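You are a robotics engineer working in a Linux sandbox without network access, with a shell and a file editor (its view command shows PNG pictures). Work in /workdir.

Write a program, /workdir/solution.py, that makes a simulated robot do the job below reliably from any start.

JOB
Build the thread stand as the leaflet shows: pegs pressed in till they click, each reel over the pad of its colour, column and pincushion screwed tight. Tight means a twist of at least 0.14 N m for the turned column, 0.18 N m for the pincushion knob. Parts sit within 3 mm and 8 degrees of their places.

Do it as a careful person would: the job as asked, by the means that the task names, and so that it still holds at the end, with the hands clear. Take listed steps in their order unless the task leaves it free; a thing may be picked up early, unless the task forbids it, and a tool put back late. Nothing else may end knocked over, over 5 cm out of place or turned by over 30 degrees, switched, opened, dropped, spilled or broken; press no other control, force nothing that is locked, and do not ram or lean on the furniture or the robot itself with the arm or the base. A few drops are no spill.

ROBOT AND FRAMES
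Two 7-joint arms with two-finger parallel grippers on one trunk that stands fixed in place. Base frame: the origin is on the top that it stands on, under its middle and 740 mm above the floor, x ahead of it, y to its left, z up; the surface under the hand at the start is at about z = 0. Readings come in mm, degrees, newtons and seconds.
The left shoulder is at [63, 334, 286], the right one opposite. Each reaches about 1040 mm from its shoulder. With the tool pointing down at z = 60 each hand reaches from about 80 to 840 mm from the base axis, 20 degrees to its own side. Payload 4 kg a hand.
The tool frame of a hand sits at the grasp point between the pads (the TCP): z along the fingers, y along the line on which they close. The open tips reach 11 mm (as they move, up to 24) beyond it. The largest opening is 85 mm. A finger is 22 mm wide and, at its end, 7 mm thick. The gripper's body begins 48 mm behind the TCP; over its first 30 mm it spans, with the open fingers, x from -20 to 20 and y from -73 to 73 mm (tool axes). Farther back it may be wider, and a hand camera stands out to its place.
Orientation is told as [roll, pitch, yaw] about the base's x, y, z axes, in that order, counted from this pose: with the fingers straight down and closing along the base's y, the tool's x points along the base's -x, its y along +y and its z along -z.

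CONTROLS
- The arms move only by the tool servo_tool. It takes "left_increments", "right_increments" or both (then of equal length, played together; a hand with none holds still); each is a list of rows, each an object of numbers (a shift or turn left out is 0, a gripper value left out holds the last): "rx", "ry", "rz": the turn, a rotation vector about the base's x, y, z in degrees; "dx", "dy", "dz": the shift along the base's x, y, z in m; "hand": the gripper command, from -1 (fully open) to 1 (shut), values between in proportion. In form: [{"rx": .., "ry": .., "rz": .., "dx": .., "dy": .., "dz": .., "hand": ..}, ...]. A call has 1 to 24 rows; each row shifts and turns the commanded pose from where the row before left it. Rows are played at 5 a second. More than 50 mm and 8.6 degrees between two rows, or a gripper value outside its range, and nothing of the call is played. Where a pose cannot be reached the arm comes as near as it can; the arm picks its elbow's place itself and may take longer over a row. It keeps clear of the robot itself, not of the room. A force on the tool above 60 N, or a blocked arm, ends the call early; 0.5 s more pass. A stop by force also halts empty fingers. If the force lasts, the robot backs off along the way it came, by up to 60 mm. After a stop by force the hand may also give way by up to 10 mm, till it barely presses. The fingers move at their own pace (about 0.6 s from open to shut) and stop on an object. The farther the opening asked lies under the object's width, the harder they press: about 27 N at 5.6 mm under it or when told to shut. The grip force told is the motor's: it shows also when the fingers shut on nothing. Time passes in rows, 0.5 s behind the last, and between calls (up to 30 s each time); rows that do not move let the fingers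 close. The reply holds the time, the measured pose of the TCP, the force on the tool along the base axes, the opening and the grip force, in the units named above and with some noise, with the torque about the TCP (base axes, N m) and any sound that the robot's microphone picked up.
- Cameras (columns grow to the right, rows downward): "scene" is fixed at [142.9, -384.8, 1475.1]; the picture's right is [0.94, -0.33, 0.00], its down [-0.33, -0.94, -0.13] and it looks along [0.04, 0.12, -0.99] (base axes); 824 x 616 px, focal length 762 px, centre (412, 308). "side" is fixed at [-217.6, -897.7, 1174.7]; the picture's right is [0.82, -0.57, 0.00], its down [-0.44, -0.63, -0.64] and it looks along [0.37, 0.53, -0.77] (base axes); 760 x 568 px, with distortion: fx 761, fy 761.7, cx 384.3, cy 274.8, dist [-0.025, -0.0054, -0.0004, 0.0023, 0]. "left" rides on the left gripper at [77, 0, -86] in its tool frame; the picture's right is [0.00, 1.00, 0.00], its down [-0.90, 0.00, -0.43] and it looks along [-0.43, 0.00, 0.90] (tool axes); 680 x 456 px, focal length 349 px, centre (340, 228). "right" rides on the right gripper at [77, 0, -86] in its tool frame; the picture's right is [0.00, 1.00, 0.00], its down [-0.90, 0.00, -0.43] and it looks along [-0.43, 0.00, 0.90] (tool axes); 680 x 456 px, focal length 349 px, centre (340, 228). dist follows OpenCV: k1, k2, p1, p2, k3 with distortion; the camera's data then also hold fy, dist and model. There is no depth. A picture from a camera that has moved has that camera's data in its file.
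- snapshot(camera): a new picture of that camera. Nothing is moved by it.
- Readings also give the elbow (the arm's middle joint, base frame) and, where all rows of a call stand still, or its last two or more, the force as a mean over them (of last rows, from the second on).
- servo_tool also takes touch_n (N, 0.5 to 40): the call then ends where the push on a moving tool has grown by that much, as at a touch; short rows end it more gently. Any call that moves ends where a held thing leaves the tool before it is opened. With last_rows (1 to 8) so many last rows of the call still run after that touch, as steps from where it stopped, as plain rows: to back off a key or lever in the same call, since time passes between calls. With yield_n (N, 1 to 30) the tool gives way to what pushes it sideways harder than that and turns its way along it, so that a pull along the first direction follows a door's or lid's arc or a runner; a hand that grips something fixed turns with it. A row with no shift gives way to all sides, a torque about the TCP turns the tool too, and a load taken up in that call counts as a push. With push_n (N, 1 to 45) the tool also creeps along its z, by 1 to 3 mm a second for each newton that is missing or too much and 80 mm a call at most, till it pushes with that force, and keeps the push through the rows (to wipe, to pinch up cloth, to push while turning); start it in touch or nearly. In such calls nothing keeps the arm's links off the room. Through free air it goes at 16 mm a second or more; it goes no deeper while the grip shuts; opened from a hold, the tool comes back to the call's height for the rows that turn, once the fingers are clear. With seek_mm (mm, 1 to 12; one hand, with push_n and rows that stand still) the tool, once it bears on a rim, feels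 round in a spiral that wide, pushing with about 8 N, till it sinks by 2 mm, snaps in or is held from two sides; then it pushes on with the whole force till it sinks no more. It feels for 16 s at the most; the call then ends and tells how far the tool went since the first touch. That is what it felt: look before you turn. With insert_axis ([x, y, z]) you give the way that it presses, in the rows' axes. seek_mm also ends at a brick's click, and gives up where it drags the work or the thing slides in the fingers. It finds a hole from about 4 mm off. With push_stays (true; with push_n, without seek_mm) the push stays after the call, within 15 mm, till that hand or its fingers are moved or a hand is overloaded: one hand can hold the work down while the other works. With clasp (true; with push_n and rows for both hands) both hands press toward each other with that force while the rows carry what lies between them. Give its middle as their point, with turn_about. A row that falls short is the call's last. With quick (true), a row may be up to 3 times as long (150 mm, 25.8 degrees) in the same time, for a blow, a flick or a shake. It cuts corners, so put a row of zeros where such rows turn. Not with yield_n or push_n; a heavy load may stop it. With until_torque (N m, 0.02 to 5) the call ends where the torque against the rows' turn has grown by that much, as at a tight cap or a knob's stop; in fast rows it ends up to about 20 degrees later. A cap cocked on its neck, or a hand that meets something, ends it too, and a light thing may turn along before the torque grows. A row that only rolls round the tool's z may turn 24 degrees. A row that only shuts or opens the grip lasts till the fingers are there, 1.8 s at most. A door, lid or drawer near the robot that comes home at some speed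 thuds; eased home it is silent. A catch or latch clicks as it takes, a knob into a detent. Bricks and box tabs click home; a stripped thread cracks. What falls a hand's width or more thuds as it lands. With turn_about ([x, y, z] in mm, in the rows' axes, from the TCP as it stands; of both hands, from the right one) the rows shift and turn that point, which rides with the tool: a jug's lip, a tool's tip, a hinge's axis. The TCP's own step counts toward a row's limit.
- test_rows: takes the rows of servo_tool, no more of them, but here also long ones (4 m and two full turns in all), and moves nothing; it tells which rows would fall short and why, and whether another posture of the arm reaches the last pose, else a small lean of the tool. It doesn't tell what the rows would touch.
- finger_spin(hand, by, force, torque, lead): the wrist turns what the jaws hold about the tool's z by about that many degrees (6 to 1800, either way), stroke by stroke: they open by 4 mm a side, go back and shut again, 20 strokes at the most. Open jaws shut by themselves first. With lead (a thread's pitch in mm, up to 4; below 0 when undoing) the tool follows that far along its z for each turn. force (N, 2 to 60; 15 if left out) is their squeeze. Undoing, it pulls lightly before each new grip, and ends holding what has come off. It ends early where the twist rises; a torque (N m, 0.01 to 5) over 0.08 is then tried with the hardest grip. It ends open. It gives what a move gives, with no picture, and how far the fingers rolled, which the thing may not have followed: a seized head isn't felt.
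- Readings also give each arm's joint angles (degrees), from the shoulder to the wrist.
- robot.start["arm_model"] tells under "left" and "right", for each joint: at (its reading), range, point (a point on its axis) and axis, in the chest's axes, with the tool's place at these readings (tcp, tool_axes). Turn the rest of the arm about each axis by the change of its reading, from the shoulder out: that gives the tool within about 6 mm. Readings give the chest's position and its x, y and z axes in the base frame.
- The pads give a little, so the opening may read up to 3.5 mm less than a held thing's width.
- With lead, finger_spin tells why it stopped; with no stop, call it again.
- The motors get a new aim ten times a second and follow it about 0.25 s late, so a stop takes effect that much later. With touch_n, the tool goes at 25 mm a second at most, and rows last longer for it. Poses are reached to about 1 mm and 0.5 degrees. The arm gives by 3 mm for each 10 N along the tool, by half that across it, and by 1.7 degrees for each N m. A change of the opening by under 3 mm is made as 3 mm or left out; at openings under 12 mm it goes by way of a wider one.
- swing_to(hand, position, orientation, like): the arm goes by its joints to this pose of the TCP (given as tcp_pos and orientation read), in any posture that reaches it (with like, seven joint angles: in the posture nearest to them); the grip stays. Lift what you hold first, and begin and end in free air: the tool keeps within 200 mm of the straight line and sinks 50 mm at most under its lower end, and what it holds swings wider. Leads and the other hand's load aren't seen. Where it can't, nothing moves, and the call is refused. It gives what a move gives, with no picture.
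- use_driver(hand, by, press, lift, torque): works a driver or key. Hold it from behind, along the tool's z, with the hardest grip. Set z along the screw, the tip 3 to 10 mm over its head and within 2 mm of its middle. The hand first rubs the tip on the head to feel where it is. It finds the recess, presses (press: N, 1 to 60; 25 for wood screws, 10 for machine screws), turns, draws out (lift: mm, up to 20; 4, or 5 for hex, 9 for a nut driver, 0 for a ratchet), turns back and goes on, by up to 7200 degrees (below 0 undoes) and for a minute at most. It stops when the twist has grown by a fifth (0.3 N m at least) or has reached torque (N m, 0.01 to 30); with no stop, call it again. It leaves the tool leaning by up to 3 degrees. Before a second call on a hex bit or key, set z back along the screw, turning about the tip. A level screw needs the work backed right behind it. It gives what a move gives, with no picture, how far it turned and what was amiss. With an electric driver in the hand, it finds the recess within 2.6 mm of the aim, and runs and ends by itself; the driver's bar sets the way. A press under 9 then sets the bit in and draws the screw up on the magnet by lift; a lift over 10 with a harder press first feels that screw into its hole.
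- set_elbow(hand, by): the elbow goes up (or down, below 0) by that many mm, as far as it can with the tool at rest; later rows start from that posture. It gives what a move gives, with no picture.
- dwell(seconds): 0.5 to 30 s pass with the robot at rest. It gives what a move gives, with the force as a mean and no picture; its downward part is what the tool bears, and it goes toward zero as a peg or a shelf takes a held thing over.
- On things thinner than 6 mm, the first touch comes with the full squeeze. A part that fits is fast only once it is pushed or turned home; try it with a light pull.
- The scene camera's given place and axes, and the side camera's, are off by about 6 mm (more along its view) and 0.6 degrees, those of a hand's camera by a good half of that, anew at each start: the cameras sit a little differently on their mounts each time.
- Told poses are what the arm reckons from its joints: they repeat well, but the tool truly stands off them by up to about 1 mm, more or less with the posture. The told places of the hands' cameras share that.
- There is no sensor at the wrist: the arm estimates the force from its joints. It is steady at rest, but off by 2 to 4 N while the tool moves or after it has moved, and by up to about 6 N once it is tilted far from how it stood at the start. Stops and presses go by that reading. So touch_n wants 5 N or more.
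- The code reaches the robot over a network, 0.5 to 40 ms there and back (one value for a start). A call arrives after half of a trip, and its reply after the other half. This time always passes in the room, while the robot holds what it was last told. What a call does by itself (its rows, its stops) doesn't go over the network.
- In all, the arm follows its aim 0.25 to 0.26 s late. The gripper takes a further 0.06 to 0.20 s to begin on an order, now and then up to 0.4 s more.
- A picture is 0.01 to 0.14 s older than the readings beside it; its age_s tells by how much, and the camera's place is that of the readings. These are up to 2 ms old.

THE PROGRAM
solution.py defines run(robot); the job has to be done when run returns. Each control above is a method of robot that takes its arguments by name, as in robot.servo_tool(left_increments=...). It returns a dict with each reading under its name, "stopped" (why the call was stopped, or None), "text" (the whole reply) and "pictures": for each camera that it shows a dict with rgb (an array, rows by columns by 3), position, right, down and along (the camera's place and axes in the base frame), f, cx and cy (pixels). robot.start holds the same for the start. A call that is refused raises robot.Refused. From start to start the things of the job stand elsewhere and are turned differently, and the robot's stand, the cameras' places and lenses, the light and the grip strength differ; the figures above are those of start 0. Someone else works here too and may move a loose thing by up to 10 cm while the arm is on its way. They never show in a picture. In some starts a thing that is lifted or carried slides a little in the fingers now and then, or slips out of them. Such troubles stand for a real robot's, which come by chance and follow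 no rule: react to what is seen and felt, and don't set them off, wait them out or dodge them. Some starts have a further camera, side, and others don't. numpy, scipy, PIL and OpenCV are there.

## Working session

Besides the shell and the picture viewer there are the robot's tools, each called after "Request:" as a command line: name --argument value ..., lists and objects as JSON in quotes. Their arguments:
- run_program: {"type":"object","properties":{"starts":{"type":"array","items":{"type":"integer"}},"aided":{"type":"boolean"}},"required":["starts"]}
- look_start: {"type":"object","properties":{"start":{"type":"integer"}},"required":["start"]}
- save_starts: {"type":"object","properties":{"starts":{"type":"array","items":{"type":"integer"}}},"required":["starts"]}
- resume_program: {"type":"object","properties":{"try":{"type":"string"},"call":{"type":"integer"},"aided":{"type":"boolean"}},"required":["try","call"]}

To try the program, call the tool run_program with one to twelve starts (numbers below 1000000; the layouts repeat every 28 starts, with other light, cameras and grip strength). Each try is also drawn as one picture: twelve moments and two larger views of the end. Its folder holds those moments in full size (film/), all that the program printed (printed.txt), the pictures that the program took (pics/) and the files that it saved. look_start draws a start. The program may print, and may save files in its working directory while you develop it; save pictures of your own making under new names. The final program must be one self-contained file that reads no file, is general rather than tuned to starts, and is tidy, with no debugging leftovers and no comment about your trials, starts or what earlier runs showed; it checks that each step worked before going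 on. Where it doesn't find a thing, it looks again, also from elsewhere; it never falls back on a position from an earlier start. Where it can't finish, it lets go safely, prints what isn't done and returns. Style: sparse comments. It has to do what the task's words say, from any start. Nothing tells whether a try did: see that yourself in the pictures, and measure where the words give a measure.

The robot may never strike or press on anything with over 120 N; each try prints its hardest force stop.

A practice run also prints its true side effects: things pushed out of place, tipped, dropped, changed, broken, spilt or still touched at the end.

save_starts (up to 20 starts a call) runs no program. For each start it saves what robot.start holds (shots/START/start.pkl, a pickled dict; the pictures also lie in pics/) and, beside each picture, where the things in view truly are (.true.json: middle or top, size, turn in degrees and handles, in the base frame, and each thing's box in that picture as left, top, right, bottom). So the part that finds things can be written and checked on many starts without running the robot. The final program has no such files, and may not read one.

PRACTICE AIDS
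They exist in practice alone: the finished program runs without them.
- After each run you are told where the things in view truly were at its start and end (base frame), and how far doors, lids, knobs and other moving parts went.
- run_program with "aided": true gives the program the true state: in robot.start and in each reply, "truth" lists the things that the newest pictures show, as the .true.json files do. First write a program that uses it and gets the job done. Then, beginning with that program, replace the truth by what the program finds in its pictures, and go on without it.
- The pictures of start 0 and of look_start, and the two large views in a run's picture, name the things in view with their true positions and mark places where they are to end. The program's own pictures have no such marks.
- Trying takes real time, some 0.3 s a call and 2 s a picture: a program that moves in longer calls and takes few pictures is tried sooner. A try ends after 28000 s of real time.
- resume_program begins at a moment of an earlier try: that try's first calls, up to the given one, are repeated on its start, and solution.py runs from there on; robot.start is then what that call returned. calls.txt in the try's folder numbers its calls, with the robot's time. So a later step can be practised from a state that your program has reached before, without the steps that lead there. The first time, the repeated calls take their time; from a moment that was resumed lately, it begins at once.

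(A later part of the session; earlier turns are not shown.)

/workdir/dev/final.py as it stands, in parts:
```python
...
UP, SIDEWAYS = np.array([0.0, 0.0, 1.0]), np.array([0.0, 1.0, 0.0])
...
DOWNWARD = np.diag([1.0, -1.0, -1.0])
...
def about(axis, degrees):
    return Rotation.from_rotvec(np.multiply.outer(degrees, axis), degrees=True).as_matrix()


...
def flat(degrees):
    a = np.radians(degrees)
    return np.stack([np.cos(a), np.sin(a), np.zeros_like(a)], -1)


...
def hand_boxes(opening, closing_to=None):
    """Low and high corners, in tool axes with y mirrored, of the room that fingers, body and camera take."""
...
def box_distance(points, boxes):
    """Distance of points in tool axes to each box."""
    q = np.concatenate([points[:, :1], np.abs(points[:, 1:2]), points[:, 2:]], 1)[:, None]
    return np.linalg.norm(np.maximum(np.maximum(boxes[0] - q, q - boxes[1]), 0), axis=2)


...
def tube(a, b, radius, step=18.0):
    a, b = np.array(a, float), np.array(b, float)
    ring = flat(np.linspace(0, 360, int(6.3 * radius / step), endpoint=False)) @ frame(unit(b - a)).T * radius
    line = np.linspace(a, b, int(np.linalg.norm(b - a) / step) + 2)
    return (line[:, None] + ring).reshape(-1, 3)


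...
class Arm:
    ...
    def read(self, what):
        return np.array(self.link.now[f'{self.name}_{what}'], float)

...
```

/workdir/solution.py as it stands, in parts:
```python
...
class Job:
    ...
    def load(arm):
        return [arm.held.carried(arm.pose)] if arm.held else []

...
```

```bash
cd /workdir; cp keep/solution_026.py solution.py; ls runs/029_start214 runs/029_start214/pics | tail -22; python3 - <<'E'
import pickle
for d in pickle.load(open('runs/029_start214/guard.pkl','rb')): print(d[0],round(d[1]),d[2],d[3],[None if x is None else round(x) for x in d[4]])
E
```

```text
runs/029_start214:
calls.txt
film
film.png
guard.pkl
pics
printed.txt
solution.py

runs/029_start214/pics:
294_right.json
294_right.png
295_scene.json
295_scene.png
post 85 0 20 [77, 77, 77, 77, 77, 77]
post 85 0 30 [60, 60, 60, 60, 60, 60]
post 85 0 45 [44, 44, 48, 54, 55, 55]
post 85 0 60 [44, 44, 50, 54, 54, 54]
post 85 30 20 [75, 76, 79, 81, 81, 81]
post 85 30 30 [72, 76, 80, 81, 81, 81]
post 85 30 45 [71, 78, 78, 78, 78, 78]
post 85 30 60 [73, 73, 73, 73, 73, 73]
post 85 90 20 [112, 112, 112, 112, 112, 112]
post 85 90 30 [105, 105, 105, 105, 105, 105]
post 85 90 45 [97, 97, 97, 97, 97, 97]
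post 85 90 60 [89, 89, 89, 89, 89, 89]
post 70 0 20 [77, 77, 77, 77, 77, 77]
post 70 0 30 [60, 60, 60, 60, 63, 63]
post 70 0 45 [44, 48, 54, 60, 65, 65]
post 70 0 60 [44, 44, 56, 65, 65, 65]
post 70 30 20 [75, 76, 78, 80, 83, 83]
post 70 30 30 [71, 76, 79, 83, 84, 84]
post 70 30 45 [70, 78, 82, 82, 82, 82]
post 70 30 60 [74, 79, 79, 79, 79, 79]
post 70 90 20 [106, 106, 106, 106, 106, 106]
post 70 90 30 [98, 101, 101, 101, 101, 101]
post 70 90 45 [95, 95, 95, 95, 95, 95]
post 70 90 60 [89, 89, 89, 89, 89, 89]
post 56 0 20 [77, 77, 77, 77, 77, 77]
post 56 0 30 [60, 60, 60, 62, 66, 69]
post 56 0 45 [44, 52, 58, 64, 71, 71]
post 56 0 60 [44, 50, 60, 70, 72, 72]
post 56 30 20 [75, 75, 77, 79, 83, 84]
post 56 30 30 [70, 75, 78, 81, 85, 85]
post 56 30 45 [68, 76, 82, 85, 85, 85]
post 56 30 60 [69, 82, 82, 82, 82, 82]
post 56 90 20 [101, 101, 101, 101, 101, 101]
post 56 90 30 [92, 95, 96, 97, 97, 97]
post 56 90 45 [91, 93, 93, 93, 93, 93]
post 56 90 60 [88, 89, 89, 89, 89, 89]
post 45 0 20 [77, 77, 77, 77, 77, 77]
post 45 0 30 [60, 60, 61, 64, 69, 72]
post 45 0 45 [44, 54, 60, 66, 74, 75]
post 45 0 60 [44, 52, 62, 73, 76, 76]
post 45 30 20 [75, 75, 76, 78, 81, 83]
post 45 30 30 [68, 73, 76, 80, 85, 85]
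post 45 30 45 [66, 74, 80, 85, 86, 86]
post 45 30 60 [65, 80, 84, 84, 84, 84]
post 45 90 20 [97, 97, 97, 97, 97, 97]
post 45 90 30 [89, 89, 92, 93, 93, 93]
post 45 90 45 [85, 90, 91, 91, 91, 91]
post 45 90 60 [86, 88, 88, 88, 88, 88]
post 32 0 20 [77, 77, 77, 77, 77, 77]
post 32 0 30 [60, 60, 62, 66, 70, 75]
post 32 0 45 [49, 56, 62, 68, 76, 78]
post 32 0 60 [44, 54, 64, 75, 79, 79]
post 32 30 20 [75, 75, 75, 76, 79, 82]
post 32 30 30 [67, 71, 74, 77, 82, 84]
post 32 30 45 [63, 71, 76, 83, 85, 85]
post 32 30 60 [60, 74, 84, 85, 85, 85]
post 32 90 20 [93, 93, 93, 93, 93, 93]
post 32 90 30 [84, 84, 85, 87, 88, 88]
post 32 90 45 [76, 83, 87, 87, 87, 87]
post 32 90 60 [78, 84, 86, 86, 86, 86]
post 20 0 20 [77, 77, 77, 77, 77, 77]
post 20 0 30 [60, 60, 63, 67, 71, 77]
post 20 0 45 [51, 57, 63, 69, 77, 80]
post 20 0 60 [44, 55, 65, 76, 81, 81]
post 20 30 20 [75, 75, 75, 75, 76, 80]
post 20 30 30 [66, 68, 71, 75, 79, 82]
post 20 30 45 [59, 67, 73, 79, 84, 84]
post 20 30 60 [55, 69, 79, 85, 85, 85]
post 20 90 20 [93, 93, 93, 93, 93, 93]
post 20 90 30 [79, 79, 79, 81, 83, 83]
post 20 90 45 [68, 75, 81, 83, 84, 84]
post 20 90 60 [67, 79, 82, 84, 84, 84]
mast 56 0 20 [52, 55, 57, 60, 63, 44]
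mast 56 0 30 [50, 54, 58, 61, 66, 48]
mast 56 0 45 [44, 54, 60, 66, 68, 51]
mast 56 0 60 [44, 55, 65, 69, 69, 44]
mast 56 -45 20 [None, None, None, None, None, None]
mast 56 -45 30 [None, None, None, None, None, None]
mast 56 -45 45 [None, None, None, None, None, None]
mast 56 -45 60 [None, None, None, None, None, None]
mast 56 -80 20 [None, None, None, None, None, None]
mast 56 -80 30 [None, None, None, None, None, None]
mast 56 -80 45 [None, None, None, None, None, None]
mast 56 -80 60 [None, None, None, None, None, None]
mast 32 0 20 [58, 61, 63, 65, 68, 62]
mast 32 0 30 [55, 60, 63, 67, 72, 61]
mast 32 0 45 [51, 59, 65, 71, 76, 63]
mast 32 0 60 [44, 61, 71, 78, 78, 65]
mast 32 -45 20 [None, None, None, None, None, None]
mast 32 -45 30 [None, None, None, None, None, None]
mast 32 -45 45 [None, None, None, None, None, None]
mast 32 -45 60 [None, None, None, None, None, None]
mast 32 -80 20 [None, None, None, None, None, None]
mast 32 -80 30 [None, None, None, None, None, None]
mast 32 -80 45 [None, None, None, None, None, None]
mast 32 -80 60 [None, None, None, None, None, None]
```

View /workdir/runs/027_start214/film/07_402s.png

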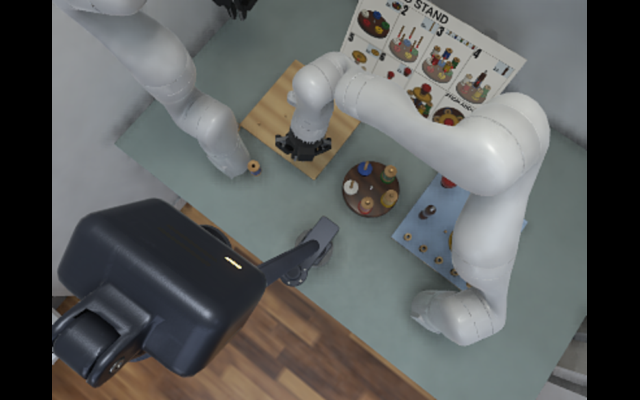

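```bash
cd /workdir; ls runs/024_start135/pics | tail -4; grep -n "left the tool\|TROUBLE" runs/024_start135/log.txt | head -8 | cut -c1-300; grep -n -B8 -m1 "left the tool" runs/024_start135/log.txt | cut -c1-260; cat dev/truthlib.py | head -60; sed -n 1,135p dev/p2a_view.py | grep -n "class Ground" -A75 | head -5; grep -n "class Ground" dev/*.py
```

```text
564_left.json
564_left.png
567_left.json
567_left.png
151:[351]    #220 servo_tool l {} [107.8 434.6 106.4] F [ 0.  -0.7  1.8] Tz -0.01 w 0.0 stopped in row 4 (left hand): the held thing left the tool; the commanded p  
152:[351] TROUBLE <run_path>.Stopped: the left arm stopped in row 4 (left hand): the held thing left the tool ['in build', 'in g', 'in install', 'in fetch', 'in pick_up', 'in take', 'in travel']
184:[416] TROUBLE <run_path>.Trouble: the blue reel is out of reach ['in build', 'in g', 'in install', 'in fetch', 'in pick_up', 'in options']
200:[443] TROUBLE <run_path>.Trouble: the blue reel is out of reach ['in build', 'in g', 'in install', 'in fetch', 'in pick_up', 'in options']
217:[477] TROUBLE <run_path>.Trouble: the blue reel is out of reach ['in build', 'in g', 'in install', 'in fetch', 'in pick_up', 'in options']
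235:[512] TROUBLE <run_path>.Trouble: the blue reel is out of reach ['in build', 'in g', 'in install', 'in fetch', 'in pick_up', 'in options']
254:[551] TROUBLE <run_path>.Trouble: the blue reel is out of reach ['in build', 'in g', 'in install', 'in fetch', 'in pick_up', 'in options']
271:[585] TROUBLE <run_path>.Trouble: the blue reel is out of reach ['in build', 'in g', 'in install', 'in fetch', 'in pick_up', 'in options']
143-[338]    pic 38 left
144-[338]   foot foot [226.6 189.4  17.5] t0.0 err [ 0.6  0.4 -0.5] tt0 turn 175.9 [0.88]
145-[338]   height 32.7 green reel [268.6 153.8  55.7] t0.0 err [ 0.6 -0.2 -0.3] tt0 [0.44, 0.25, 0.25, 0.28, 0.19, 0.27, 0.3, 0.39, 0.39, 0.29, 0.2, 0.19]
146-[338] STEP blue reel call 213
147-[343]  grasp left spin 180.0 lean -30 False 32 q [-45.  24.  22. 138.  -6.  49.  13.]
148-[343]    pic 39 left
149-[343]   refit blue reel [106.  430.1  22.6] t0.2 err [-1.  -0.9 -0.4] tt0 S0.94 moved [-1.4 -0.6 -0.2] 12
150-[347]    #217 servo_tool l {'touch_n': 7.0} [109.3 434.7  41.1] F [ 0.1 -1.1 -1.4] Tz 0.22 w 44.9   
151:[351]    #220 servo_tool l {} [107.8 434.6 106.4] F [ 0.  -0.7  1.8] Tz -0.01 w 0.0 stopped in row 4 (left hand): the held thing left the tool; the commanded p  
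import json
def load_truth(s):
    th={}
    for k in (s%28,s%28+28):
      for c in ['scene','right','left','side']:
        try: d=json.load(open(f'/workdir/shots/{k}/pics/000_{c}.true.json'))
        except Exception: continue
        for t in d['things']:
            key=(t['name'],round(t['centre'][1]/10) if 'peg' in t['name'] else 0)
            if k==s or key not in th: th[key]=t
    return list(th.values())
def truth_thing(t, hint=None):
    n=t['name']
    if 'peg' in n: name,shape='peg',PEG
    elif 'cotton reel' in n: c=n.split()[0]; name,shape=c+' reel',REELS[c]
    elif 'column' in n: name,shape='column',COLUMN
    elif 'dish' in n: name,shape='dish',DISH
    elif 'knob' in n: name,shape='knob',KNOB
    else: return None
    c=np.array(t['centre'],float); tilt=t['tilt']
    if tilt>50: axis=flat(t['yaw']+90.)
    elif tilt>3 and hint is not None: axis=UP*np.cos(np.radians(tilt))+hint(c)*np.sin(np.radians(tilt))
    else: axis=UP; c[2]=t['foot_top_z'][0]+shape.height/2
    return Thing(name,shape,c-axis*shape.height/2,axis)
def truth_foot(t):
    return Foot([t['centre'][0],t['centre'][1],0],t['yaw']-90.)
class TruthGround:
    def __init__(s,bx,by):
        s.b=[(bx,by),(bx,by+530)]; s.far=bx+130; s.right=by-370; s.left=by+930
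    def height(s,p):
        return np.max([8.*((abs(p[...,0]-x)<133)&(abs(p[...,1]-y)<138)) for x,y in s.b],0)
    def hint(s,c):
        x,y=min(s.b,key=lambda b:abs(b[1]-c[1])); d=c[:2]-[x,y]; i=int(np.argmax(abs(d)-[130,135])); v=np.zeros(3); v[i]=np.sign(d[i]); return v
    def spots(s):
        g=np.mgrid[120:s.far-50:25,s.right+100:s.left-100:25,0:1].reshape(3,-1).T.astype(float)
        return g[np.all([(abs(g[:,0]-x)>165)|(abs(g[:,1]-y)>170) for x,y in s.b],0)]
def truth_world(T):
    col=[t for t in T if 'column' in t['name']][0]['centre']
    ground=TruthGround(col[0]+30,col[1]-100)
    foot=truth_foot([t for t in T if 'foot' in t['name']][0])
    loose=[x for x in (truth_thing(t,ground.hint) for t in T if 'peg' not in t['name']) if x]
    loose+=[Thing('peg',PEG,[col[0]-75,col[1]-50*i,8]) for i in range(5)]
    return foot,loose,ground
dev/final.py:724:class Ground:
dev/p2b_find.py:73:class Ground:
```

```bash
cd /workdir/dev; cat > g1.py <<'E'
exec(open('fake.py').read().split("if __name__")[0])
data=pickle.load(open('../runs/029_start214/guard.pkl','rb'))
def dist(post,w,phi,roll,lean,z,r):
    R=about(UP,phi)@about(SIDEWAYS,lean)@about(UP,roll)@DOWNWARD; p=flat(phi)*r+UP*z
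    d=box_distance((post-p)@R,hand_boxes(w)).min(0); return d.min(),d.argmin()
for rad,z0 in ((46,37),(46,33),(46,41)):
    post=tube([0,0,z0],[0,0,330],rad,4.); out=[]
    for k,w,roll,lean,row in data:
        if k=='post':
            for z,r in zip((12,20,26,32,40,70),row):
                if r and r>45: out.append((round(w),roll,lean,z,*dist(post,w,-60,roll,lean,z,r)))
    out=np.array(out); print(rad,z0)
    for b in np.unique(out[:,5]):
        o=out[out[:,5]==b]; print('  box',b,len(o),np.percentile(o[:,4],[0,10,50,90,100]))
    if z0==37:
        for w in np.unique(out[:,0]):
            for roll in (0,30,90):
                o=out[(out[:,0]==w)&(out[:,1]==roll)&(out[:,2]>25)]; print('   ',w,roll,o[:,4].round().astype(int))
for rad,z0,z1 in ((40,37,85),(44,30,60),(42,25,50)):
    post=tube([0,0,z0],[0,0,z1],rad,3.); print('mast',rad,z0,z1)
    for k,w,phi,lean,row in data:
        if k=='mast' and phi==0: print('   ',round(w),lean,[round(dist(post,w,0,0,lean,z,r)[0]) for z,r in zip((12,20,26,32,40,70),row) if r and r>45])
import json
from PIL import Image,ImageDraw
im=Image.new('RGB',(1360,912))
for i,n in enumerate(['284_right','296_right','304_left','306_left']):
    pic=Image.open(f'../runs/027_start214/pics/{n}.png').convert('RGB'); c=json.load(open(f'../runs/027_start214/pics/{n}.json')); d=ImageDraw.Draw(pic)
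    for cen,rad,zs in (([60,330],46,(0,37,100)),([60,-330],46,(0,37,100)),([0,0],46,(0,37))):
        for z in zs:
            P=np.array([*cen,z])+flat(np.arange(0,360,6.))*rad-c['position']; a=P@c['along']
            for u,v,k in zip(P@c['right']/a*c['f']+c['cx'],P@c['down']/a*c['f']+c['cy'],a):
                if k>0: d.point((u,v),'red'); d.point((u+1,v),'red')
    im.paste(pic,((i%2)*680,(i//2)*456))
im.save('../my/posts.png')
E
python3 g1.py
```

```text
46 37
  box 0.0 214 [ 7.4  8.  10.3 12.4 15. ]
  box 1.0 42 [ 4.2  6.2  9.1 11.5 12.9]
  box 2.0 66 [ 2.5  4.8  7.  10.1 14.2]
  box 3.0 18 [5.1 5.2 7.1 7.7 9.2]
  box 4.0 79 [ 1.6  1.6 14.9 16.4 16.4]
    20.0 0 [ 6  6  9 10 10 11  4  9  9 10 10 10  8  9  9 10 10]
    20.0 30 [ 2  4  6  9  9  9  4  5  9  9  9  9  4  8  8 10 10 10]
    20.0 90 [ 5  5  5  7  9  9  4  7 12 11  8  8  6 13 10  8  8  8]
    32.0 0 [ 8  8 10 10 11 11  4  9  9 10 10 10  8  9  9 10 10]
    32.0 30 [ 4  7  8 10 10 10  7  8  9 10 10 10  5  8 10 11 11 10]
    32.0 90 [ 6  6  7  9 10 10  7 11 13  9  8  8 12 10  8  8  8  8]
    45.0 0 [11 11 11 11 12 11  9  9 10 11 11  8  9 10 11 11]
    45.0 30 [ 5  9 10 11 11 11  8 10 10 11 11 11  8 10 11 11 11 11]
    45.0 90 [ 6  6  9 10 10 10  9 13  9  8  8  8 11  8  8  8  8  8]
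    56.0 0 [14 14 12 12 11 11 10 11 11 11 11  9 10 11 11 11]
    56.0 30 [ 8 10 11 11 12 12  9 10 11 12 12 12  9 12 11 11 11 11]
    56.0 90 [ 5  8  9 10 10 10 13  9  8  8  8  8  8  8  8  8  8  8]
    70.0 0 [15 15 15 14 13 12 11 12 12 12 12 11 13 12 12]
    70.0 30 [11 12 12 12 12 12 11 11 12 12 12 12 11 12 12 12 12 12]
    70.0 90 [ 7 10 10 10 10 10  9  8  7  7  7  7  8  8  8  8  8  8]
    85.0 0 [15 15 15 15 15 15 12 13 13 13 12 12 12 12]
    85.0 30 [12 12 12 13 13 13 11 13 12 12 12 12 13 12 12 12 12 12]
    85.0 90 [10 10 10 10 10 10  8  8  8  8  8  8  9  9  9  9  9  9]
46 33
  box 0.0 232 [ 5.   7.4  9.6 12.2 15. ]
  box 1.0 35 [ 1.   3.2  6.4 10.2 13. ]
  box 2.0 56 [ 2.5  5.3  7.  10.  14.2]
  box 3.0 18 [5.1 5.2 7.1 7.7 9.2]
  box 4.0 78 [ 1.6  1.6 14.9 16.4 16.4]
46 41
  box 0.0 197 [ 7.4  8.  11.4 13.4 15. ]
  box 1.0 47 [ 7.6  9.3 11.8 13.4 14.9]
  box 2.0 77 [ 2.5  5.3  7.1 10.4 14.2]
  box 3.0 18 [5.1 5.2 7.1 7.7 9.2]
  box 4.0 80 [ 1.6  1.6 14.9 16.4 16.4]
mast 40 37 85
    56 20 [9, 12, 13, 16, 17]
    56 30 [11, 15, 16, 17, 17, 1]
    56 45 [16, 17, 17, 15, 1]
    56 60 [16, 16, 16, 15]
    32 20 [8, 11, 13, 15, 17, 7]
    32 30 [9, 14, 16, 17, 17, 3]
    32 45 [12, 15, 16, 16, 15, 3]
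    32 60 [16, 16, 17, 15, 3]
mast 44 30 60
    56 20 [5, 8, 9, 11, 11]
    56 30 [8, 9, 10, 10, 11, 0]
    56 45 [9, 9, 10, 11, 0]
    56 60 [8, 8, 11, 11]
    32 20 [4, 7, 9, 11, 11, 3]
    32 30 [5, 9, 9, 10, 11, 1]
    32 45 [8, 8, 9, 9, 11, 0]
    32 60 [8, 7, 11, 11, 3]
mast 42 25 50
    56 20 [7, 10, 11, 11, 12]
    56 30 [9, 9, 10, 9, 13, 6]
    56 45 [8, 8, 11, 13, 8]
    56 60 [5, 9, 13, 13]
    32 20 [6, 9, 11, 11, 11, 5]
    32 30 [7, 9, 9, 10, 12, 5]
    32 45 [6, 7, 7, 8, 12, 8]
    32 60 [4, 6, 13, 13, 9]
```

View /workdir/my/posts.png

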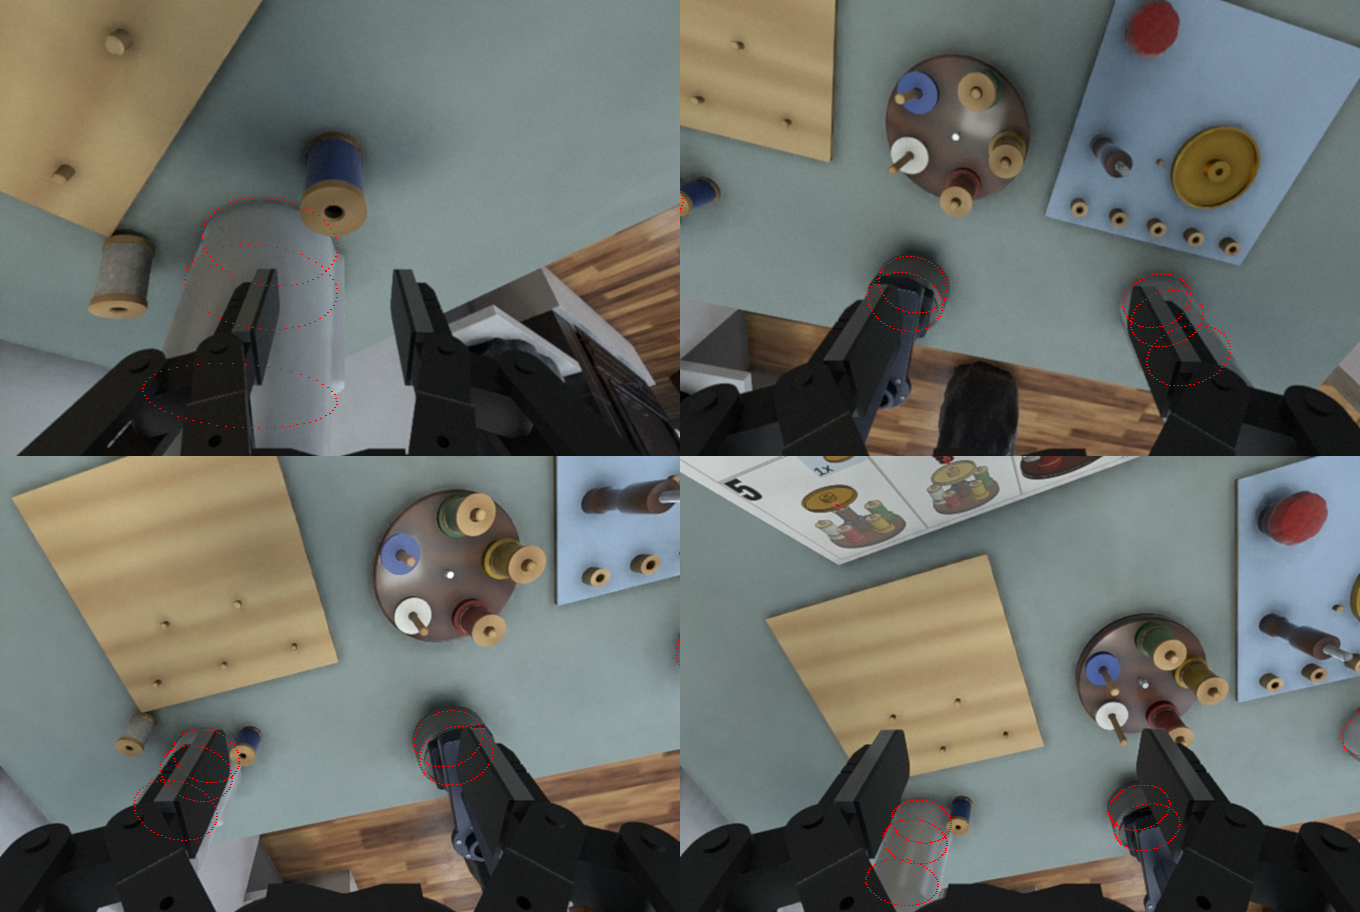

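```bash
cd /workdir/dev; cat p2a_view.py; grep -n "Grasp.way" p*.py
```

```text
# ---------------------------------------------------------------- cameras

class Eye:
    """What is learnt about a hand's camera: how it sits off its told place, and its colour cast."""

    def __init__(self):
        self.trim = np.zeros(6)
        self.tints = np.zeros((160, 160))
        self.level = np.log(125.0)


class View:
    """A hand camera's picture. Its maps (clear, labels, odds) have half the picture's size."""

    def __init__(self, picture, eye, pose, opening, bodies):
        self.picture, self.eye, self.pose, self.opening = picture, eye, pose, opening
        self.rgb = picture['rgb']
        self.size = np.array(self.rgb.shape[1::-1])
        self.told = np.column_stack([picture[k] for k in ('right', 'down', 'along')])
        fingers = [pose[0] + box_corners(corners) @ pose[1].T for corners in self.hand()]
        self.clear = ~self.silhouette(fingers + bodies, 3)
        self.clear[[0, -1]] = self.clear[:, [0, -1]] = False
        self.labels = self.odds = None

    def silhouette(self, bodies, border):
        mask = np.zeros(self.size[::-1] // 2, np.uint8)
        for body in bodies:
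            body = body[(body - self.picture['position']) @ self.told[:, 2] > 10]
            if len(body) > 2:
                cv2.fillConvexPoly(mask, cv2.convexHull((self.project(body) // 2).astype(np.int32)), 1)
        return cv2.dilate(mask, np.ones((border, border), np.uint8)).astype(bool)

    def hand(self):
        low, high = hand_boxes(self.opening, max(self.opening - 2.5, 0))
        return [np.array([a, b]) * [1, side, 1] for a, b in zip(low[:4], high[:4]) for side in (1, -1)]

    def camera(self, trim=0.0):
        trim = self.eye.trim + trim
        return self.picture['position'] + self.told @ trim[:3], self.told @ Rotation.from_rotvec(trim[3:], degrees=True).as_matrix()

    def project(self, points, trim=0.0):
        place, axes = self.camera(trim)
        q, lens = (points - place) @ axes, self.picture
        x, y = (np.clip(q[..., i] / np.maximum(q[..., 2], 1), -5, 5) for i in (0, 1))
        if lens.get('dist') is not None:
            k1, k2, p1, p2, k3 = lens['dist']
            r2 = np.minimum(x * x + y * y, 2)
            k = 1 + r2 * (k1 + r2 * (k2 + r2 * k3))
            x, y = x * k + 2 * p1 * x * y + p2 * (r2 + 2 * x * x), y * k + p1 * (r2 + 2 * y * y) + 2 * p2 * x * y
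        return np.stack([x * lens['f'] + lens['cx'] - 0.5, y * lens.get('fy', lens['f']) + lens['cy'] - 0.5], -1)

    def below(self, height):
        """Where each pixel's ray meets a level plane."""
        place, axes = self.camera()
        rows, columns = 2 * np.indices(self.clear.shape, np.float32) + 1
        lens = self.picture
        rays = np.dstack([columns - lens['cx'], rows - lens['cy'], 0 * rows + lens['f']]) @ axes.T.astype(np.float32)
        return place.astype(np.float32) + rays * np.float32(place[2] - height) / np.maximum(-rays[..., 2:], 1)

    def cells(self, uv):
        """The maps' rows and columns at these picture points."""
        return tuple(np.moveaxis(np.clip((uv + 0.5) // 2, 0, self.size // 2 - 1).astype(int), -1, 0)[::-1])

    def sees(self, points, things):
        """Which points are in the picture and hidden by neither the hand nor the things."""
        place = self.camera()[0]
        uv = self.project(points)
        seen = ((uv > 4) & (uv < self.size - 5)).all(1)
        start, rays = (place - self.pose[0]) @ self.pose[1], (points - place) @ self.pose[1]
        for corners in self.hand():
            cuts = (corners[:, None] - start) / np.where(abs(rays) < 1e-9, 1e-9, rays)
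            enter, leave = cuts.min(0).max(1), cuts.max(0).min(1)
            seen &= ~((enter < leave) & (enter < 1) & (leave > 0))
        for thing in things:
            if seen.any():
                seen[seen] = ~thing.hides(points[seen], place)
        return seen

    def edges(self, uv, normals, reach):
        """Contrast along each normal, in steps of half a pixel."""
        steps = np.arange(-reach - 1, reach + 1.01, 0.5)
        across = normals[:, ::-1] * [1, -1]
        lines = (uv[:, None, None] + across[:, None, None] * np.array([-1.0, 0, 1])[:, None, None]
                 + normals[:, None, None] * steps[:, None]).astype(np.float32)
        colours = cv2.remap(self.rgb, lines.reshape(len(uv), -1, 2), None, cv2.INTER_CUBIC, borderMode=cv2.BORDER_REPLICATE)
        colours = colours.reshape(len(uv), 3, -1, 3).mean(1) @ np.array([[1 / 3, 1.3, 0], [1 / 3, -1.3, -1.3], [1 / 3, 0, 1.3]])
        change = colours[:, 4:] - colours[:, :-4]
        return steps[2:-2], np.linalg.norm(change, axis=2) / (colours[..., 0].mean(1, keepdims=True) + 25)


def fit(build, spread, views, others=(), slack=3.0, trimmed=False):
    """Moves the things that build(x) gives until their contours lie on the pictures' edges.

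    x starts at zero with the given spread; if trimmed, its last six numbers adjust the camera.
    Returns x, and the share of the contours that found an edge.
    """
    spread = np.array(spread, float)
    x, nudges = np.zeros(len(spread)), np.diag(np.full(len(spread), 0.05))
    for width in slack * np.array([1, 0.7, 0.45, 0.3, 0, 0]):
        variants = [(build(v), v[-6:] if trimmed else 0.0) for v in [x, *(x + nudges)]]
        things, trim = variants[0]
        found = []
        for view in views:
            place = view.camera(trim)[0]
            scale = view.picture['f'] / np.linalg.norm(things[0].middle - place)
            lines = [thing.contour(place, 5 / scale) for thing in things]
            points, tangents = (np.concatenate(column) for column in zip(*lines))
            seen = view.sees(points, [*things, *others])
            if seen.sum() < 8:
                continue
            uv = np.array([view.project(np.concatenate([new.base + (line[0] - old.base) @ align(old.axis, new.axis).T
                                                        for line, old, new in zip(lines, things, moved)])[seen], shift)
                           for moved, shift in variants])
            normals = unit(view.project(points[seen] + tangents[seen] * 0.2, trim) - uv[0])[:, ::-1] * [1, -1]
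            blur = max(width * scale, 1.0)
            steps, contrast = view.edges(uv[0], normals, np.ceil(2 * blur) + 1)
            inner = contrast[:, 1:-1]
            peaks = (inner >= contrast[:, :-2]) & (inner >= contrast[:, 2:])
            best = (peaks * np.sqrt(inner) * np.exp(-0.5 * (steps[1:-1] / blur) ** 2)).argmax(1) + 1
            before, at, after = (contrast[np.arange(len(best)), best + k] for k in (-1, 0, 1))
            miss = steps[best] + 0.25 * np.clip((after - before) / np.maximum(2 * at - before - after, 1e-6), -1, 1)
            strength = np.clip((at - 0.04) / 0.15, 0, 1) * peaks.any(1)
            found.append((((uv[1:] - uv[0]) * normals).sum(2).T / 0.05, miss, strength, np.full(len(miss), 0.6 * blur)))
        if not found:
            return x, 0.0
        slopes, miss, strength, scatter = (np.concatenate(column) for column in zip(*found))
        change = np.zeros(len(x))
        for _ in range(4):
            weights = strength / (scatter ** 2 + (miss - slopes @ change) ** 2) / 3
            firmness = slopes.T @ (slopes * weights[:, None]) + np.diag(spread ** -2)
            change = np.linalg.solve(firmness, slopes.T @ (weights * miss) - x / spread ** 2)
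        x = x + change
    return x, np.mean(np.minimum(2 * strength, 1) * (abs(miss - slopes @ change) < 1.0))
p4_plan.py:138:                room = self.shaft(pose, Grasp.way(pose), rise(thing), grasp.gape, grasp.shape.width)
p5_job.py:244:            hover = pose[0] + Grasp.way(pose) * rise(part[0]), pose[1]
p5_job.py:264:            hover = pose[0] + Grasp.way(pose) * rise(part[0]), pose[1]
p5_job.py:309:        arm.travel(arm.line(arm.aim, arm.shifted(Grasp.way(arm.aim) * height), step=25.0))
p5_job.py:535:                lifts = [arm.shifted(Grasp.way(arm.aim) * s) for s in np.linspace(0, min(220 - arm.aim[0][2], 110), 12)]
```

```bash
cd /workdir/dev; cat p2b_find.py
```

```text
# ---------------------------------------------------------------- finding things

NAMES = list(MATERIALS)
CELL = 5.0
CELLS = np.moveaxis(np.mgrid[-80:640:CELL, -1000:1100:CELL, 0:1][..., 0], 0, -1)


def tones(view):
    soft = cv2.resize(view.rgb.astype(np.float32), view.clear.shape[::-1], interpolation=cv2.INTER_AREA) + 4
    return np.log(soft[..., 0] / soft[..., 1]), np.log(soft[..., 2] / soft[..., 1]), np.log(soft.mean(2))


def note_tints(view):
    """Counts the tints of the ground before the robot, from which the camera's cast follows."""
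    a, b, _ = tones(view)
    ground = view.below(0)
    front = view.clear & (abs(ground[..., 0] - 220) < 200) & (abs(ground[..., 1]) < 450)
    view.eye.tints += np.histogram2d(a[front], b[front], 160, [[-0.8, 0.8]] * 2)[0]


def cast(eye):
    mass = np.sqrt(ndimage.gaussian_filter(eye.tints, 1.5))
    votes = sum(weight * ndimage.shift(mass, -100 * np.array(MATERIALS[name][:2]), order=1)
                for name, weight in (('table', 1.5), ('tray', 1), ('wood', 1)))[45:115, 45:115]
    return (np.array(np.unravel_index(votes.argmax(), votes.shape)) - 34.5) / 100


def likelihoods(view):
    a, b, light = tones(view)
    a, b = (tone - np.float32(shift) for tone, shift in zip((a, b), cast(view.eye)))
    table = view.clear & (np.hypot(a - MATERIALS['table'][0], b - MATERIALS['table'][1]) < 0.03)
    if table.sum() > 1000:
        view.eye.level = np.median(light[table])
    light -= view.eye.level
    for a0, b0, light0, rich, hue, bright in MATERIALS.values():
        cos, sin = (float(f(np.arctan2(b0, a0))) for f in (np.cos, np.sin))
        da, db = a - a0, b - b0
        far = ((da * cos + db * sin) / rich) ** 2 + ((db * cos - da * sin) / hue) ** 2 + ((light - light0) / bright) ** 2
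        yield (1 + far / 6) ** -4.5 / (rich * hue * bright) + 0.5


def labels(view):
    if view.labels is None:
        view.labels, best = np.zeros(view.clear.shape, np.uint8), 0
        for number, chance in enumerate(likelihoods(view)):
            view.labels[chance > best] = number
            best = np.maximum(best, chance)
    return view.labels


def odds(view, ground):
    """For each material and pixel, tenths of the log odds that it shows this material and not the ground."""
    if view.odds is None:
        chances = np.array([chance.astype(np.float16) for chance in likelihoods(view)])
        table, tray, wood = (chances[NAMES.index(name)] for name in ('table', 'tray', 'wood'))
        bare = np.maximum(np.maximum(table, tray), wood * ground.on_board('wood', view.below(BOARD_TOP), 3))
        other = 0.8 * bare.astype(np.float32) + 0.2 * chances.mean(0, np.float32)
        view.odds = np.array([(10 * np.clip(np.log(chance / other), -2, 3) * view.clear).astype(np.int8) for chance in chances])
    return view.odds


def explain(things, views, ground):
    """Takes the colours of known things out of the odds, so that nothing else is found in them."""
    for view, thing in itertools.product(views, things):
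        row, column = np.nonzero(view.silhouette([thing.cloud()], 5))
        shown = odds(view, ground)[:, row, column]
        own = np.maximum(shown[np.unique(thing.shape.patches[3])].max(0), 0)
        view.odds[:, row, column] = np.maximum(shown - own, np.minimum(shown, -3))


class Ground:
    """The table's side edges, the leaflet's lower edge and the two boards, as the views show them.

    The edges also keep what was seen earlier, and stay within any wall that a hand has felt.
    """

    def __init__(self, views, earlier=None):
        votes, seen = np.zeros((len(NAMES), *CELLS.shape[:2])), np.zeros(CELLS.shape[:2])
        for view in views:
            cells = view.cells(view.project(CELLS + UP * BOARD_TOP / 2))
            votes += view.clear[cells] & (labels(view)[cells] == np.arange(len(NAMES))[:, None, None])
            seen += view.clear[cells]
        share = dict(zip(NAMES, votes / np.maximum(seen, 1)))
        x, y = CELLS[:, 0, 0], CELLS[0, :, 1]
        counts = dict(zip(NAMES, votes[:, (x > 40) & (x < 340)].sum(1)))
        table = counts['table'] > 2.3 * (counts['steel'] + counts['white'] + counts['white pad']) + 12
        strips, _ = ndimage.label(ndimage.binary_closing(ndimage.binary_opening(table, np.ones(4)) | (abs(y) < 380), np.ones(65)))
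        span = [*y[strips == strips[y == 0]], *((earlier.right, earlier.left) if earlier else ())]
        self.felt = earlier.felt if earlier else [-np.inf, np.inf]
        self.right, self.left = np.clip([min(span), max(span)], *self.felt)
        inside = (CELLS[..., 1] > self.right) & (CELLS[..., 1] < self.left)
        self.boards = {}
        for name in ('tray', 'wood'):
            mask = ndimage.binary_fill_holes(ndimage.binary_closing(inside & (share[name] > 0.4), np.ones((3, 3))))
            patches, count = ndimage.label(ndimage.binary_opening(mask, np.ones((10, 10))))
            if count:
                patch = CELLS[patches == 1 + np.bincount(patches.ravel())[1:].argmax()]
                middle, size, turn = cv2.minAreaRect(patch[:, :2].astype(np.float32))
                self.boards[name] = Board([*middle, 0], turn, np.array(size) + CELL)
        paper = ndimage.binary_closing(share['white pad'] + share['white'] + share['steel'] > 0.5, np.ones((1, 9)))
        rows = x[((paper & inside & (abs(CELLS[..., 1] - self.middle()) < 300)).sum(1) * CELL > 150) & (x > 250)]
        self.far = max(self.corners()[:, 0].max(), rows.min() - 25 if len(rows) else 0)

    def fit_boards(self, views):
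        """Fits the boards, so far known from their colours, to the edges."""
        for name, rough in self.boards.items():
            def moved(x):
                return Board(rough.base + [x[0], x[1], 0], (rough.turn + 45) % 90 - 45 + x[2])

            x, support = fit(lambda x: [moved(x)], [6, 6, 2], views, slack=7.0)
            self.boards[name] = moved(x) if support > 0.55 else rough

    def corners(self):
        return np.concatenate([board.corners for board in self.boards.values()] or [[[300, 0]]])

    def middle(self):
        return self.corners()[:, 1].mean()

    def on_board(self, name, points, margin):
        return self.boards[name].covers(points, margin) if name in self.boards else np.zeros(points.shape[:-1], bool)

    def height(self, points, margin=1.0):
        return BOARD_TOP * (self.on_board('tray', points, margin) | self.on_board('wood', points, margin))

    def bearing(self, thing):
        """The thing, raised if it seems to have sunk in."""
        cloud = thing.cloud()
        return thing.at(thing.base + UP * max((self.height(cloud, -4) - cloud[:, 2]).max() - 0.5, 0))

    def holds(self, points, margin=0.0):
        y = points[..., 1]
        return (points[..., 0] < self.far + 25 - margin) & (y > self.right + margin) & (y < self.left - margin)

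    def spots(self):
        """Places on the bare table, away from its edges and the boards."""
        cells = CELLS[::5, ::5].reshape(-1, 3)
        return cells[self.holds(cells, 80) & (self.height(cells, 40) == 0) & (cells[:, 0] > 80)]


def evidence(things, view, ground, shifts, others=()):
    """The things' patches that the view shows: their area, and their summed odds at each shift along the ground."""
    place = view.camera()[0]
    columns = []
    for thing in things:
        points, normals, areas, materials = thing.shape.patches
        axes = frame(thing.axis)
        points = thing.base + points @ axes.T
        facing = (unit(place - points) * (normals @ axes.T)).sum(1)
        columns.append([column[facing > 0.1] for column in (points, areas * facing, materials)])
    points, areas, materials = (np.concatenate(column) for column in zip(*columns))
    seen = view.sees(points, [*things, *others])
    middle = things[0].middle
    row, column = view.cells(view.project(points[seen]) + (view.project(middle + shifts) - view.project(middle))[:, None])
    return areas[seen].sum(), odds(view, ground)[materials[seen], row, column] @ areas[seen] / 10


def best_views(views, point, others, most=4):
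    """The nearest views that show the point."""
    probes = point + 12 * np.concatenate([flat(np.arange(4) * 90.0), [UP]])
    shown = [(view.sees(probes, others).mean() / np.linalg.norm(view.camera()[0] - point), i) for i, view in enumerate(views)]
    return [views[i] for worth, i in sorted(shown, reverse=True)[:most] if worth > 0]


def likeness(things, views, ground, others=()):
    """The mean odds over what the views show of the things, and that area."""
    area, total = np.sum([[area, total[0]] for area, total in
                          (evidence(things, view, ground, np.zeros((1, 3)), others) for view in views)], 0)
    return total / max(area, 1.0), area / len(views)


def seeds(shape, views, ground, others, margin):
    """Places where the views show the shape's chief material, on the ground or on top of other things."""
    found, region = np.zeros(CELLS.shape[:2]), ground.holds(CELLS, margin - 40)
    tops = np.zeros(found.shape)
    for other in others:
        tops = np.maximum(tops, other.cloud()[:, 2].max() * (gap(CELLS, other.middle) < other.shape.radius + 20))
    low = min(shape.radius, shape.height / 2)
    for height in {shape.height / 2, *np.arange(low, tops.max() + low + 1, max(1.5 * low, 8))}:
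        cells = region & ((height <= tops + low) | (height == shape.height / 2))
        places, votes, seen = CELLS[cells] + UP * (ground.height(CELLS[cells], 0) + height)[:, None], 0.0, 0.5
        for view in views:
            pixels = view.cells(view.project(places))
            votes, seen = votes + np.maximum(odds(view, ground)[NAMES.index(shape.key)][pixels] - 5, 0), seen + view.clear[pixels]
        found[cells] = np.maximum(found[cells], votes / seen)
    blur = max(shape.radius / 2, 3) / CELL
    found = ndimage.gaussian_filter(found, blur) - ndimage.gaussian_filter(found, 4 * blur)
    peaks = (found == ndimage.maximum_filter(found, 5)) & (found > 0.7) & ground.holds(CELLS, margin) & (CELLS[..., 0] > -50)
    places = CELLS[peaks][np.argsort(-found[peaks])]
    return places + UP * ground.height(places, 0)[:, None]


def surroundings(point, views, others):
    """The views that show the point best, and the things round it."""
    near = [other for other in others if gap(other.middle, point) < 160]
    return best_views(views, point, [other for other in near if other.shape is not DISC]), near


def best_posture(postures, seed, views, ground, near):
    """The posture (a list of things round the origin) that suits the colours best, moved to its place near the seed."""
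    shifts = np.mgrid[-6:7, -6:7, 0:1].reshape(3, -1).T * np.clip(postures[0][0].shape.radius / 7, 2.0, 4.0)
    options = []
    for posture in postures:
        things = [thing.at(thing.base + seed) for thing in posture]
        total = sum(evidence(things, view, ground, shifts, near)[1] for view in views)
        options.append((total.max(), [thing.at(thing.base + shifts[total.argmax()]) for thing in things]))
    return max(options, key=lambda option: option[0])[1]


def tumbled(name, shape, seed, views, ground, near):
    """The few postures near the seed, at any height and tilt, that suit the colours best."""
    chance = np.random.default_rng(0)
    picked = chance.permutation(len(shape.patches[0]))[:160]
    points, normals, areas, materials = (column[picked] for column in shape.patches)
    span = max(shape.radius, shape.height / 2)
    near = [other for other in near if gap(other.cloud(), seed).min() < span + 15 or gap(other.middle, seed) < other.shape.radius]
    top = max([seed[2]] + [other.cloud()[:, 2].max() for other in near])
    middles = chance.uniform(seed - [0.7 * span, 0.7 * span, 0], [*(seed[:2] + 0.7 * span), top + span], (1600, 3))
    axes = unit(chance.normal(size=(1600, 3)))
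    for spread in np.geomspace(0.35, 0.04, 9):
        across = unit(np.cross(axes, [0.31, 0.52, 0.8]))
        frames = np.stack([across, np.cross(axes, across), axes], 1)
        offsets, outward = (points - UP * shape.height / 2) @ frames, normals @ frames
        middles[:, 2] = np.maximum(middles[:, 2], ground.height(middles, -span) - 1 - offsets[..., 2].min(1))
        core = middles[:, None] + 0.85 * offsets
        totals = -sum(other.shape.contains((core - other.base) @ frame(other.axis)) @ areas for other in near) * 40.0 * len(views)
        for view in views:
            facing = np.maximum(outward @ unit(view.camera()[0] - middles)[..., None], 0)[..., 0]
            row, column = view.cells(view.project(middles[:, None] + offsets))
            totals = totals + (odds(view, ground)[materials, row, column] * facing) @ areas
        ranks, leaders = np.argsort(-totals), []
        while len(ranks) and len(leaders) < 12:
            leaders.append(ranks[0])
            alike = axes[ranks] @ axes[ranks[0]]
            alike = (abs(alike) if shape.reversible else alike) > 0.9
            ranks = ranks[~alike | (np.linalg.norm(middles[ranks] - middles[ranks[0]], axis=1) > span / 2)]
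        best = [Thing(name, shape, middles[i] - axes[i] * shape.height / 2, axes[i]) for i in leaders[:3]]
        parents, moved = np.repeat(leaders, 40), np.arange(40 * len(leaders))[:, None] % 40 > 0
        middles = middles[parents] + moved * chance.normal(size=(len(parents), 3)) * spread * span * 0.6
        axes = unit(axes[parents] + moved * chance.normal(size=(len(parents), 3)) * spread)
    return best


def lying(name, shape, turn):
    """The part on its side round the origin."""
    axis = about(flat(turn), shape.lies) @ UP
    lowest = (shape.corners @ [-np.hypot(*axis[:2]), axis[2]]).min()
    return Thing(name, shape, -axis * [1, 1, 0] * shape.height / 2 - UP * lowest, axis)


def resting(name, shape):
    """The usual ways in which a loose part stands or lies round the origin."""
    yield [Thing(name, shape, np.zeros(3))] + [Thing('socket', SOCKET, np.zeros(3))] * (shape is PEG)
    if shape.lies and shape is not PEG:
        yield from ([lying(name, shape, turn)] for turn in np.arange(0, 180 if shape.reversible else 360, 15.0))


def levelled(thing, ground):
    """The part standing or lying flat on the ground, if it nearly does."""
    shape, spot = thing.shape, thing.middle * [1, 1, 0] + UP * ground.height(thing.middle, 0)
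    for plain in [thing.at(np.zeros(3), UP)] + ([lying(thing.name, shape, heading(thing.axis) + 90)] if shape.lies else []):
        if angle(plain.axis, thing.axis) < 6 and abs(plain.middle[2] + spot[2] - thing.middle[2]) < 3.5:
            return plain.at(plain.base + spot)
    return None


def refine(things, views, others, shift=3.0, rise=2.0, tilt=8.0):
    """Fits a part, and whatever stands upright with it, to the edges."""
    part, axes = things[0], frame(things[0].axis)

    def build(x):
        axis = unit(part.axis + axes[:, :2] @ np.radians(x[3:]))
        return [part.at(part.middle + x[:3] - axis * part.shape.height / 2, axis)] + [t.at(t.base + x[:3]) for t in things[1:]]

    x, support = fit(build, [shift, shift, rise, tilt, tilt], views, others, slack=shift)
    return build(x), support


def best_refit(part, view, others):
    """Fits a loose part in a close view; a reel or the dish may turn out to lean on something."""
    thing = part[0]

    def stood(axis):
        return [thing.at(thing.middle - axis * thing.shape.height / 2, axis)]

    guesses, tilt = [part], 4.0
    if thing.shape is DISH or (thing.shape in REELS.values() and thing.tilt < 50):
        lean = 7.0 if thing.shape is DISH else 13.0
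        guesses += [stood(UP)] + [stood(about(flat(turn), lean) @ UP) for turn in (0.0, 90.0, 180.0, 270.0)]
    if thing.shape is KNOB and thing.tilt < 7:
        guesses, tilt = [stood(UP)], 0.1
    fits = [refine(refine(guess, [view], others, 4.0, 1.5, tilt)[0], [view], others, 1.5, 1.0, tilt / 2) for guess in guesses]
    return max(fits, key=lambda entry: entry[1] + 0.03 * (entry is fits[0]))


def fit_held(held, view, touched=False):
    """Where the part lies between the pads, and the support for that; a touch has settled how far it has slid."""
    down, pads = -unit(view.pose[1][2] * [1, 0, 1]), UP * (tip_reach(held.shape.width) - 10)

    def fitted(slide, tilt):
        def build(x):
            turn = about(SIDEWAYS, tilt + x[3])
            shift = np.cross(down, SIDEWAYS) * x[0] + SIDEWAYS * x[1] + down * (slide + x[2])
            return [held.at(pads + turn @ (held.base - pads) + shift, turn @ held.axis).carried(view.pose)]

        x, support = fit(build, [2.0 if touched else 1.0, 0.4, 0.6 if touched else 1.5, 2.0], [view])
        return build(x)[0].relative(view.pose), support - 0.04 * sum([slide != 0, slide < -4, tilt != 0])

    fits = []
    for tilt in (0, 6, -6, 12, -12, 20, -20):
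        if all(support < 0.7 for _, support in fits):
            fits += [fitted(slide, tilt) for slide in ((0,) if touched else (0, 4, 8, 12, 17, -4, -8, -12))]
    return max(fits, key=lambda entry: entry[1])


def fit_height(thing, view, others, span):
    """How high a part sits on its upright axis, and the support for that."""
    fits = []
    for lift in np.arange(0, span + 1, 4.0):
        x, support = fit(lambda x: [thing.at(thing.base + UP * lift + x)], [0.4, 0.4, 2.0], [view], others, 2.0)
        fits.append((thing.at(thing.base + UP * lift + x), support))
    return max(fits, key=lambda entry: entry[1] + 0.04 * (entry is fits[0]))


class Sighting:
    """A part (with its socket, if it has one) fitted to some views, and how well they bear it out."""

    def __init__(self, things, views, ground, near, seated=False):
        self.views, self.near = views, near
        self.things, _ = refine(things, views, near)
        part, beside = self.things[0], near + self.things[1:]
        part = part.flipped() if part.shape.reversible and part.tilt > 90 else part
        plain = levelled(part, ground)
        self.things[:1], self.support = refine([plain or part], views, beside, 1.5, 1.0, 2.0)
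        self.like, self.area = likeness(self.things[:1], views, ground, beside)
        self.part = self.things[0] = ground.bearing(self.things[0])
        printed = not ground.holds(part.middle, 15) and (not plain or (part.shape is PEG and part.tilt < 50))
        self.likely = self.support > (0.6 if part.shape is PEG else 0.5) and self.like > 0 and not printed
        self.clear = bool(plain or seated or things[1:]) and self.support > 0.68 and self.like > 0.3
        self.clear |= bool(seated or things[1:]) and self.support > 0.5 and self.like > 1.3
        self.prior = 1.1 if plain or things[1:] else 0.55 if part.shape is DISH and part.tilt > 90 else 1.0

    def worth(self, like=None):
        like = min(self.like if like is None else like, 2)
        return self.prior * self.support ** 2 * (like + 1) * np.sqrt(self.area * len(self.views))


def sightings(name, shape, views, ground, others, most, thorough):
    """The likeliest places for such a part: in the usual postures or, if thorough, in any."""
    found = []
    for margin in (15, -20)[:1 + thorough]:
        places = [seed for seed in seeds(shape, views, ground, others, margin) if margin > 0 or not ground.holds(seed, 15)]
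        for seed in places[:most]:
            chosen, near = surroundings(seed + UP * shape.height / 2, views, others)
            if len(chosen) > thorough:
                postures = [best_posture(list(resting(name, shape)), seed, chosen, ground, near)]
                postures += [[thing] for thing in tumbled(name, shape, seed, chosen, ground, near)] if thorough else []
                found += [Sighting(things, chosen, ground, near) for things in postures]
        found = [sighting for sighting in found if (sighting.likely if thorough else sighting.clear)]
        if any(sighting.support > 0.68 for sighting in found):
            break
    return distinct(found)


def distinct(found):
    kept = []
    for sighting in sorted(found, key=lambda sighting: -sighting.worth()):
        if all(np.linalg.norm(sighting.part.middle - other.part.middle) > sighting.part.shape.radius + 8 for other in kept):
            kept.append(sighting)
    return kept


def sort_reels(colours, views, ground, others, thorough):
    """The reels of these colours; each colour goes to the reel that it suits best, given the rest."""
    found = distinct([s for c in colours for s in sightings(c + ' reel', REELS[c], views, ground, others, 4 if thorough else 6, thorough)])
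    reels = [[Thing(c + ' reel', REELS[c], s.part.base, s.part.axis) for c in colours] for s in found]
    likes = [np.array([likeness([reel], s.views, ground, s.near)[0] for reel in row]) for row, s in zip(reels, found)]
    worths = [[s.worth(like) * (like > max(0, row.max() - 0.3)) for like in row] for row, s in zip(likes, found)]
    for i, k in zip(*linear_sum_assignment(worths, maximize=True)) if found else []:
        if worths[i][k] > 0:
            found[i].part = found[i].things[0] = reels[i][k]
            yield found[i]
```

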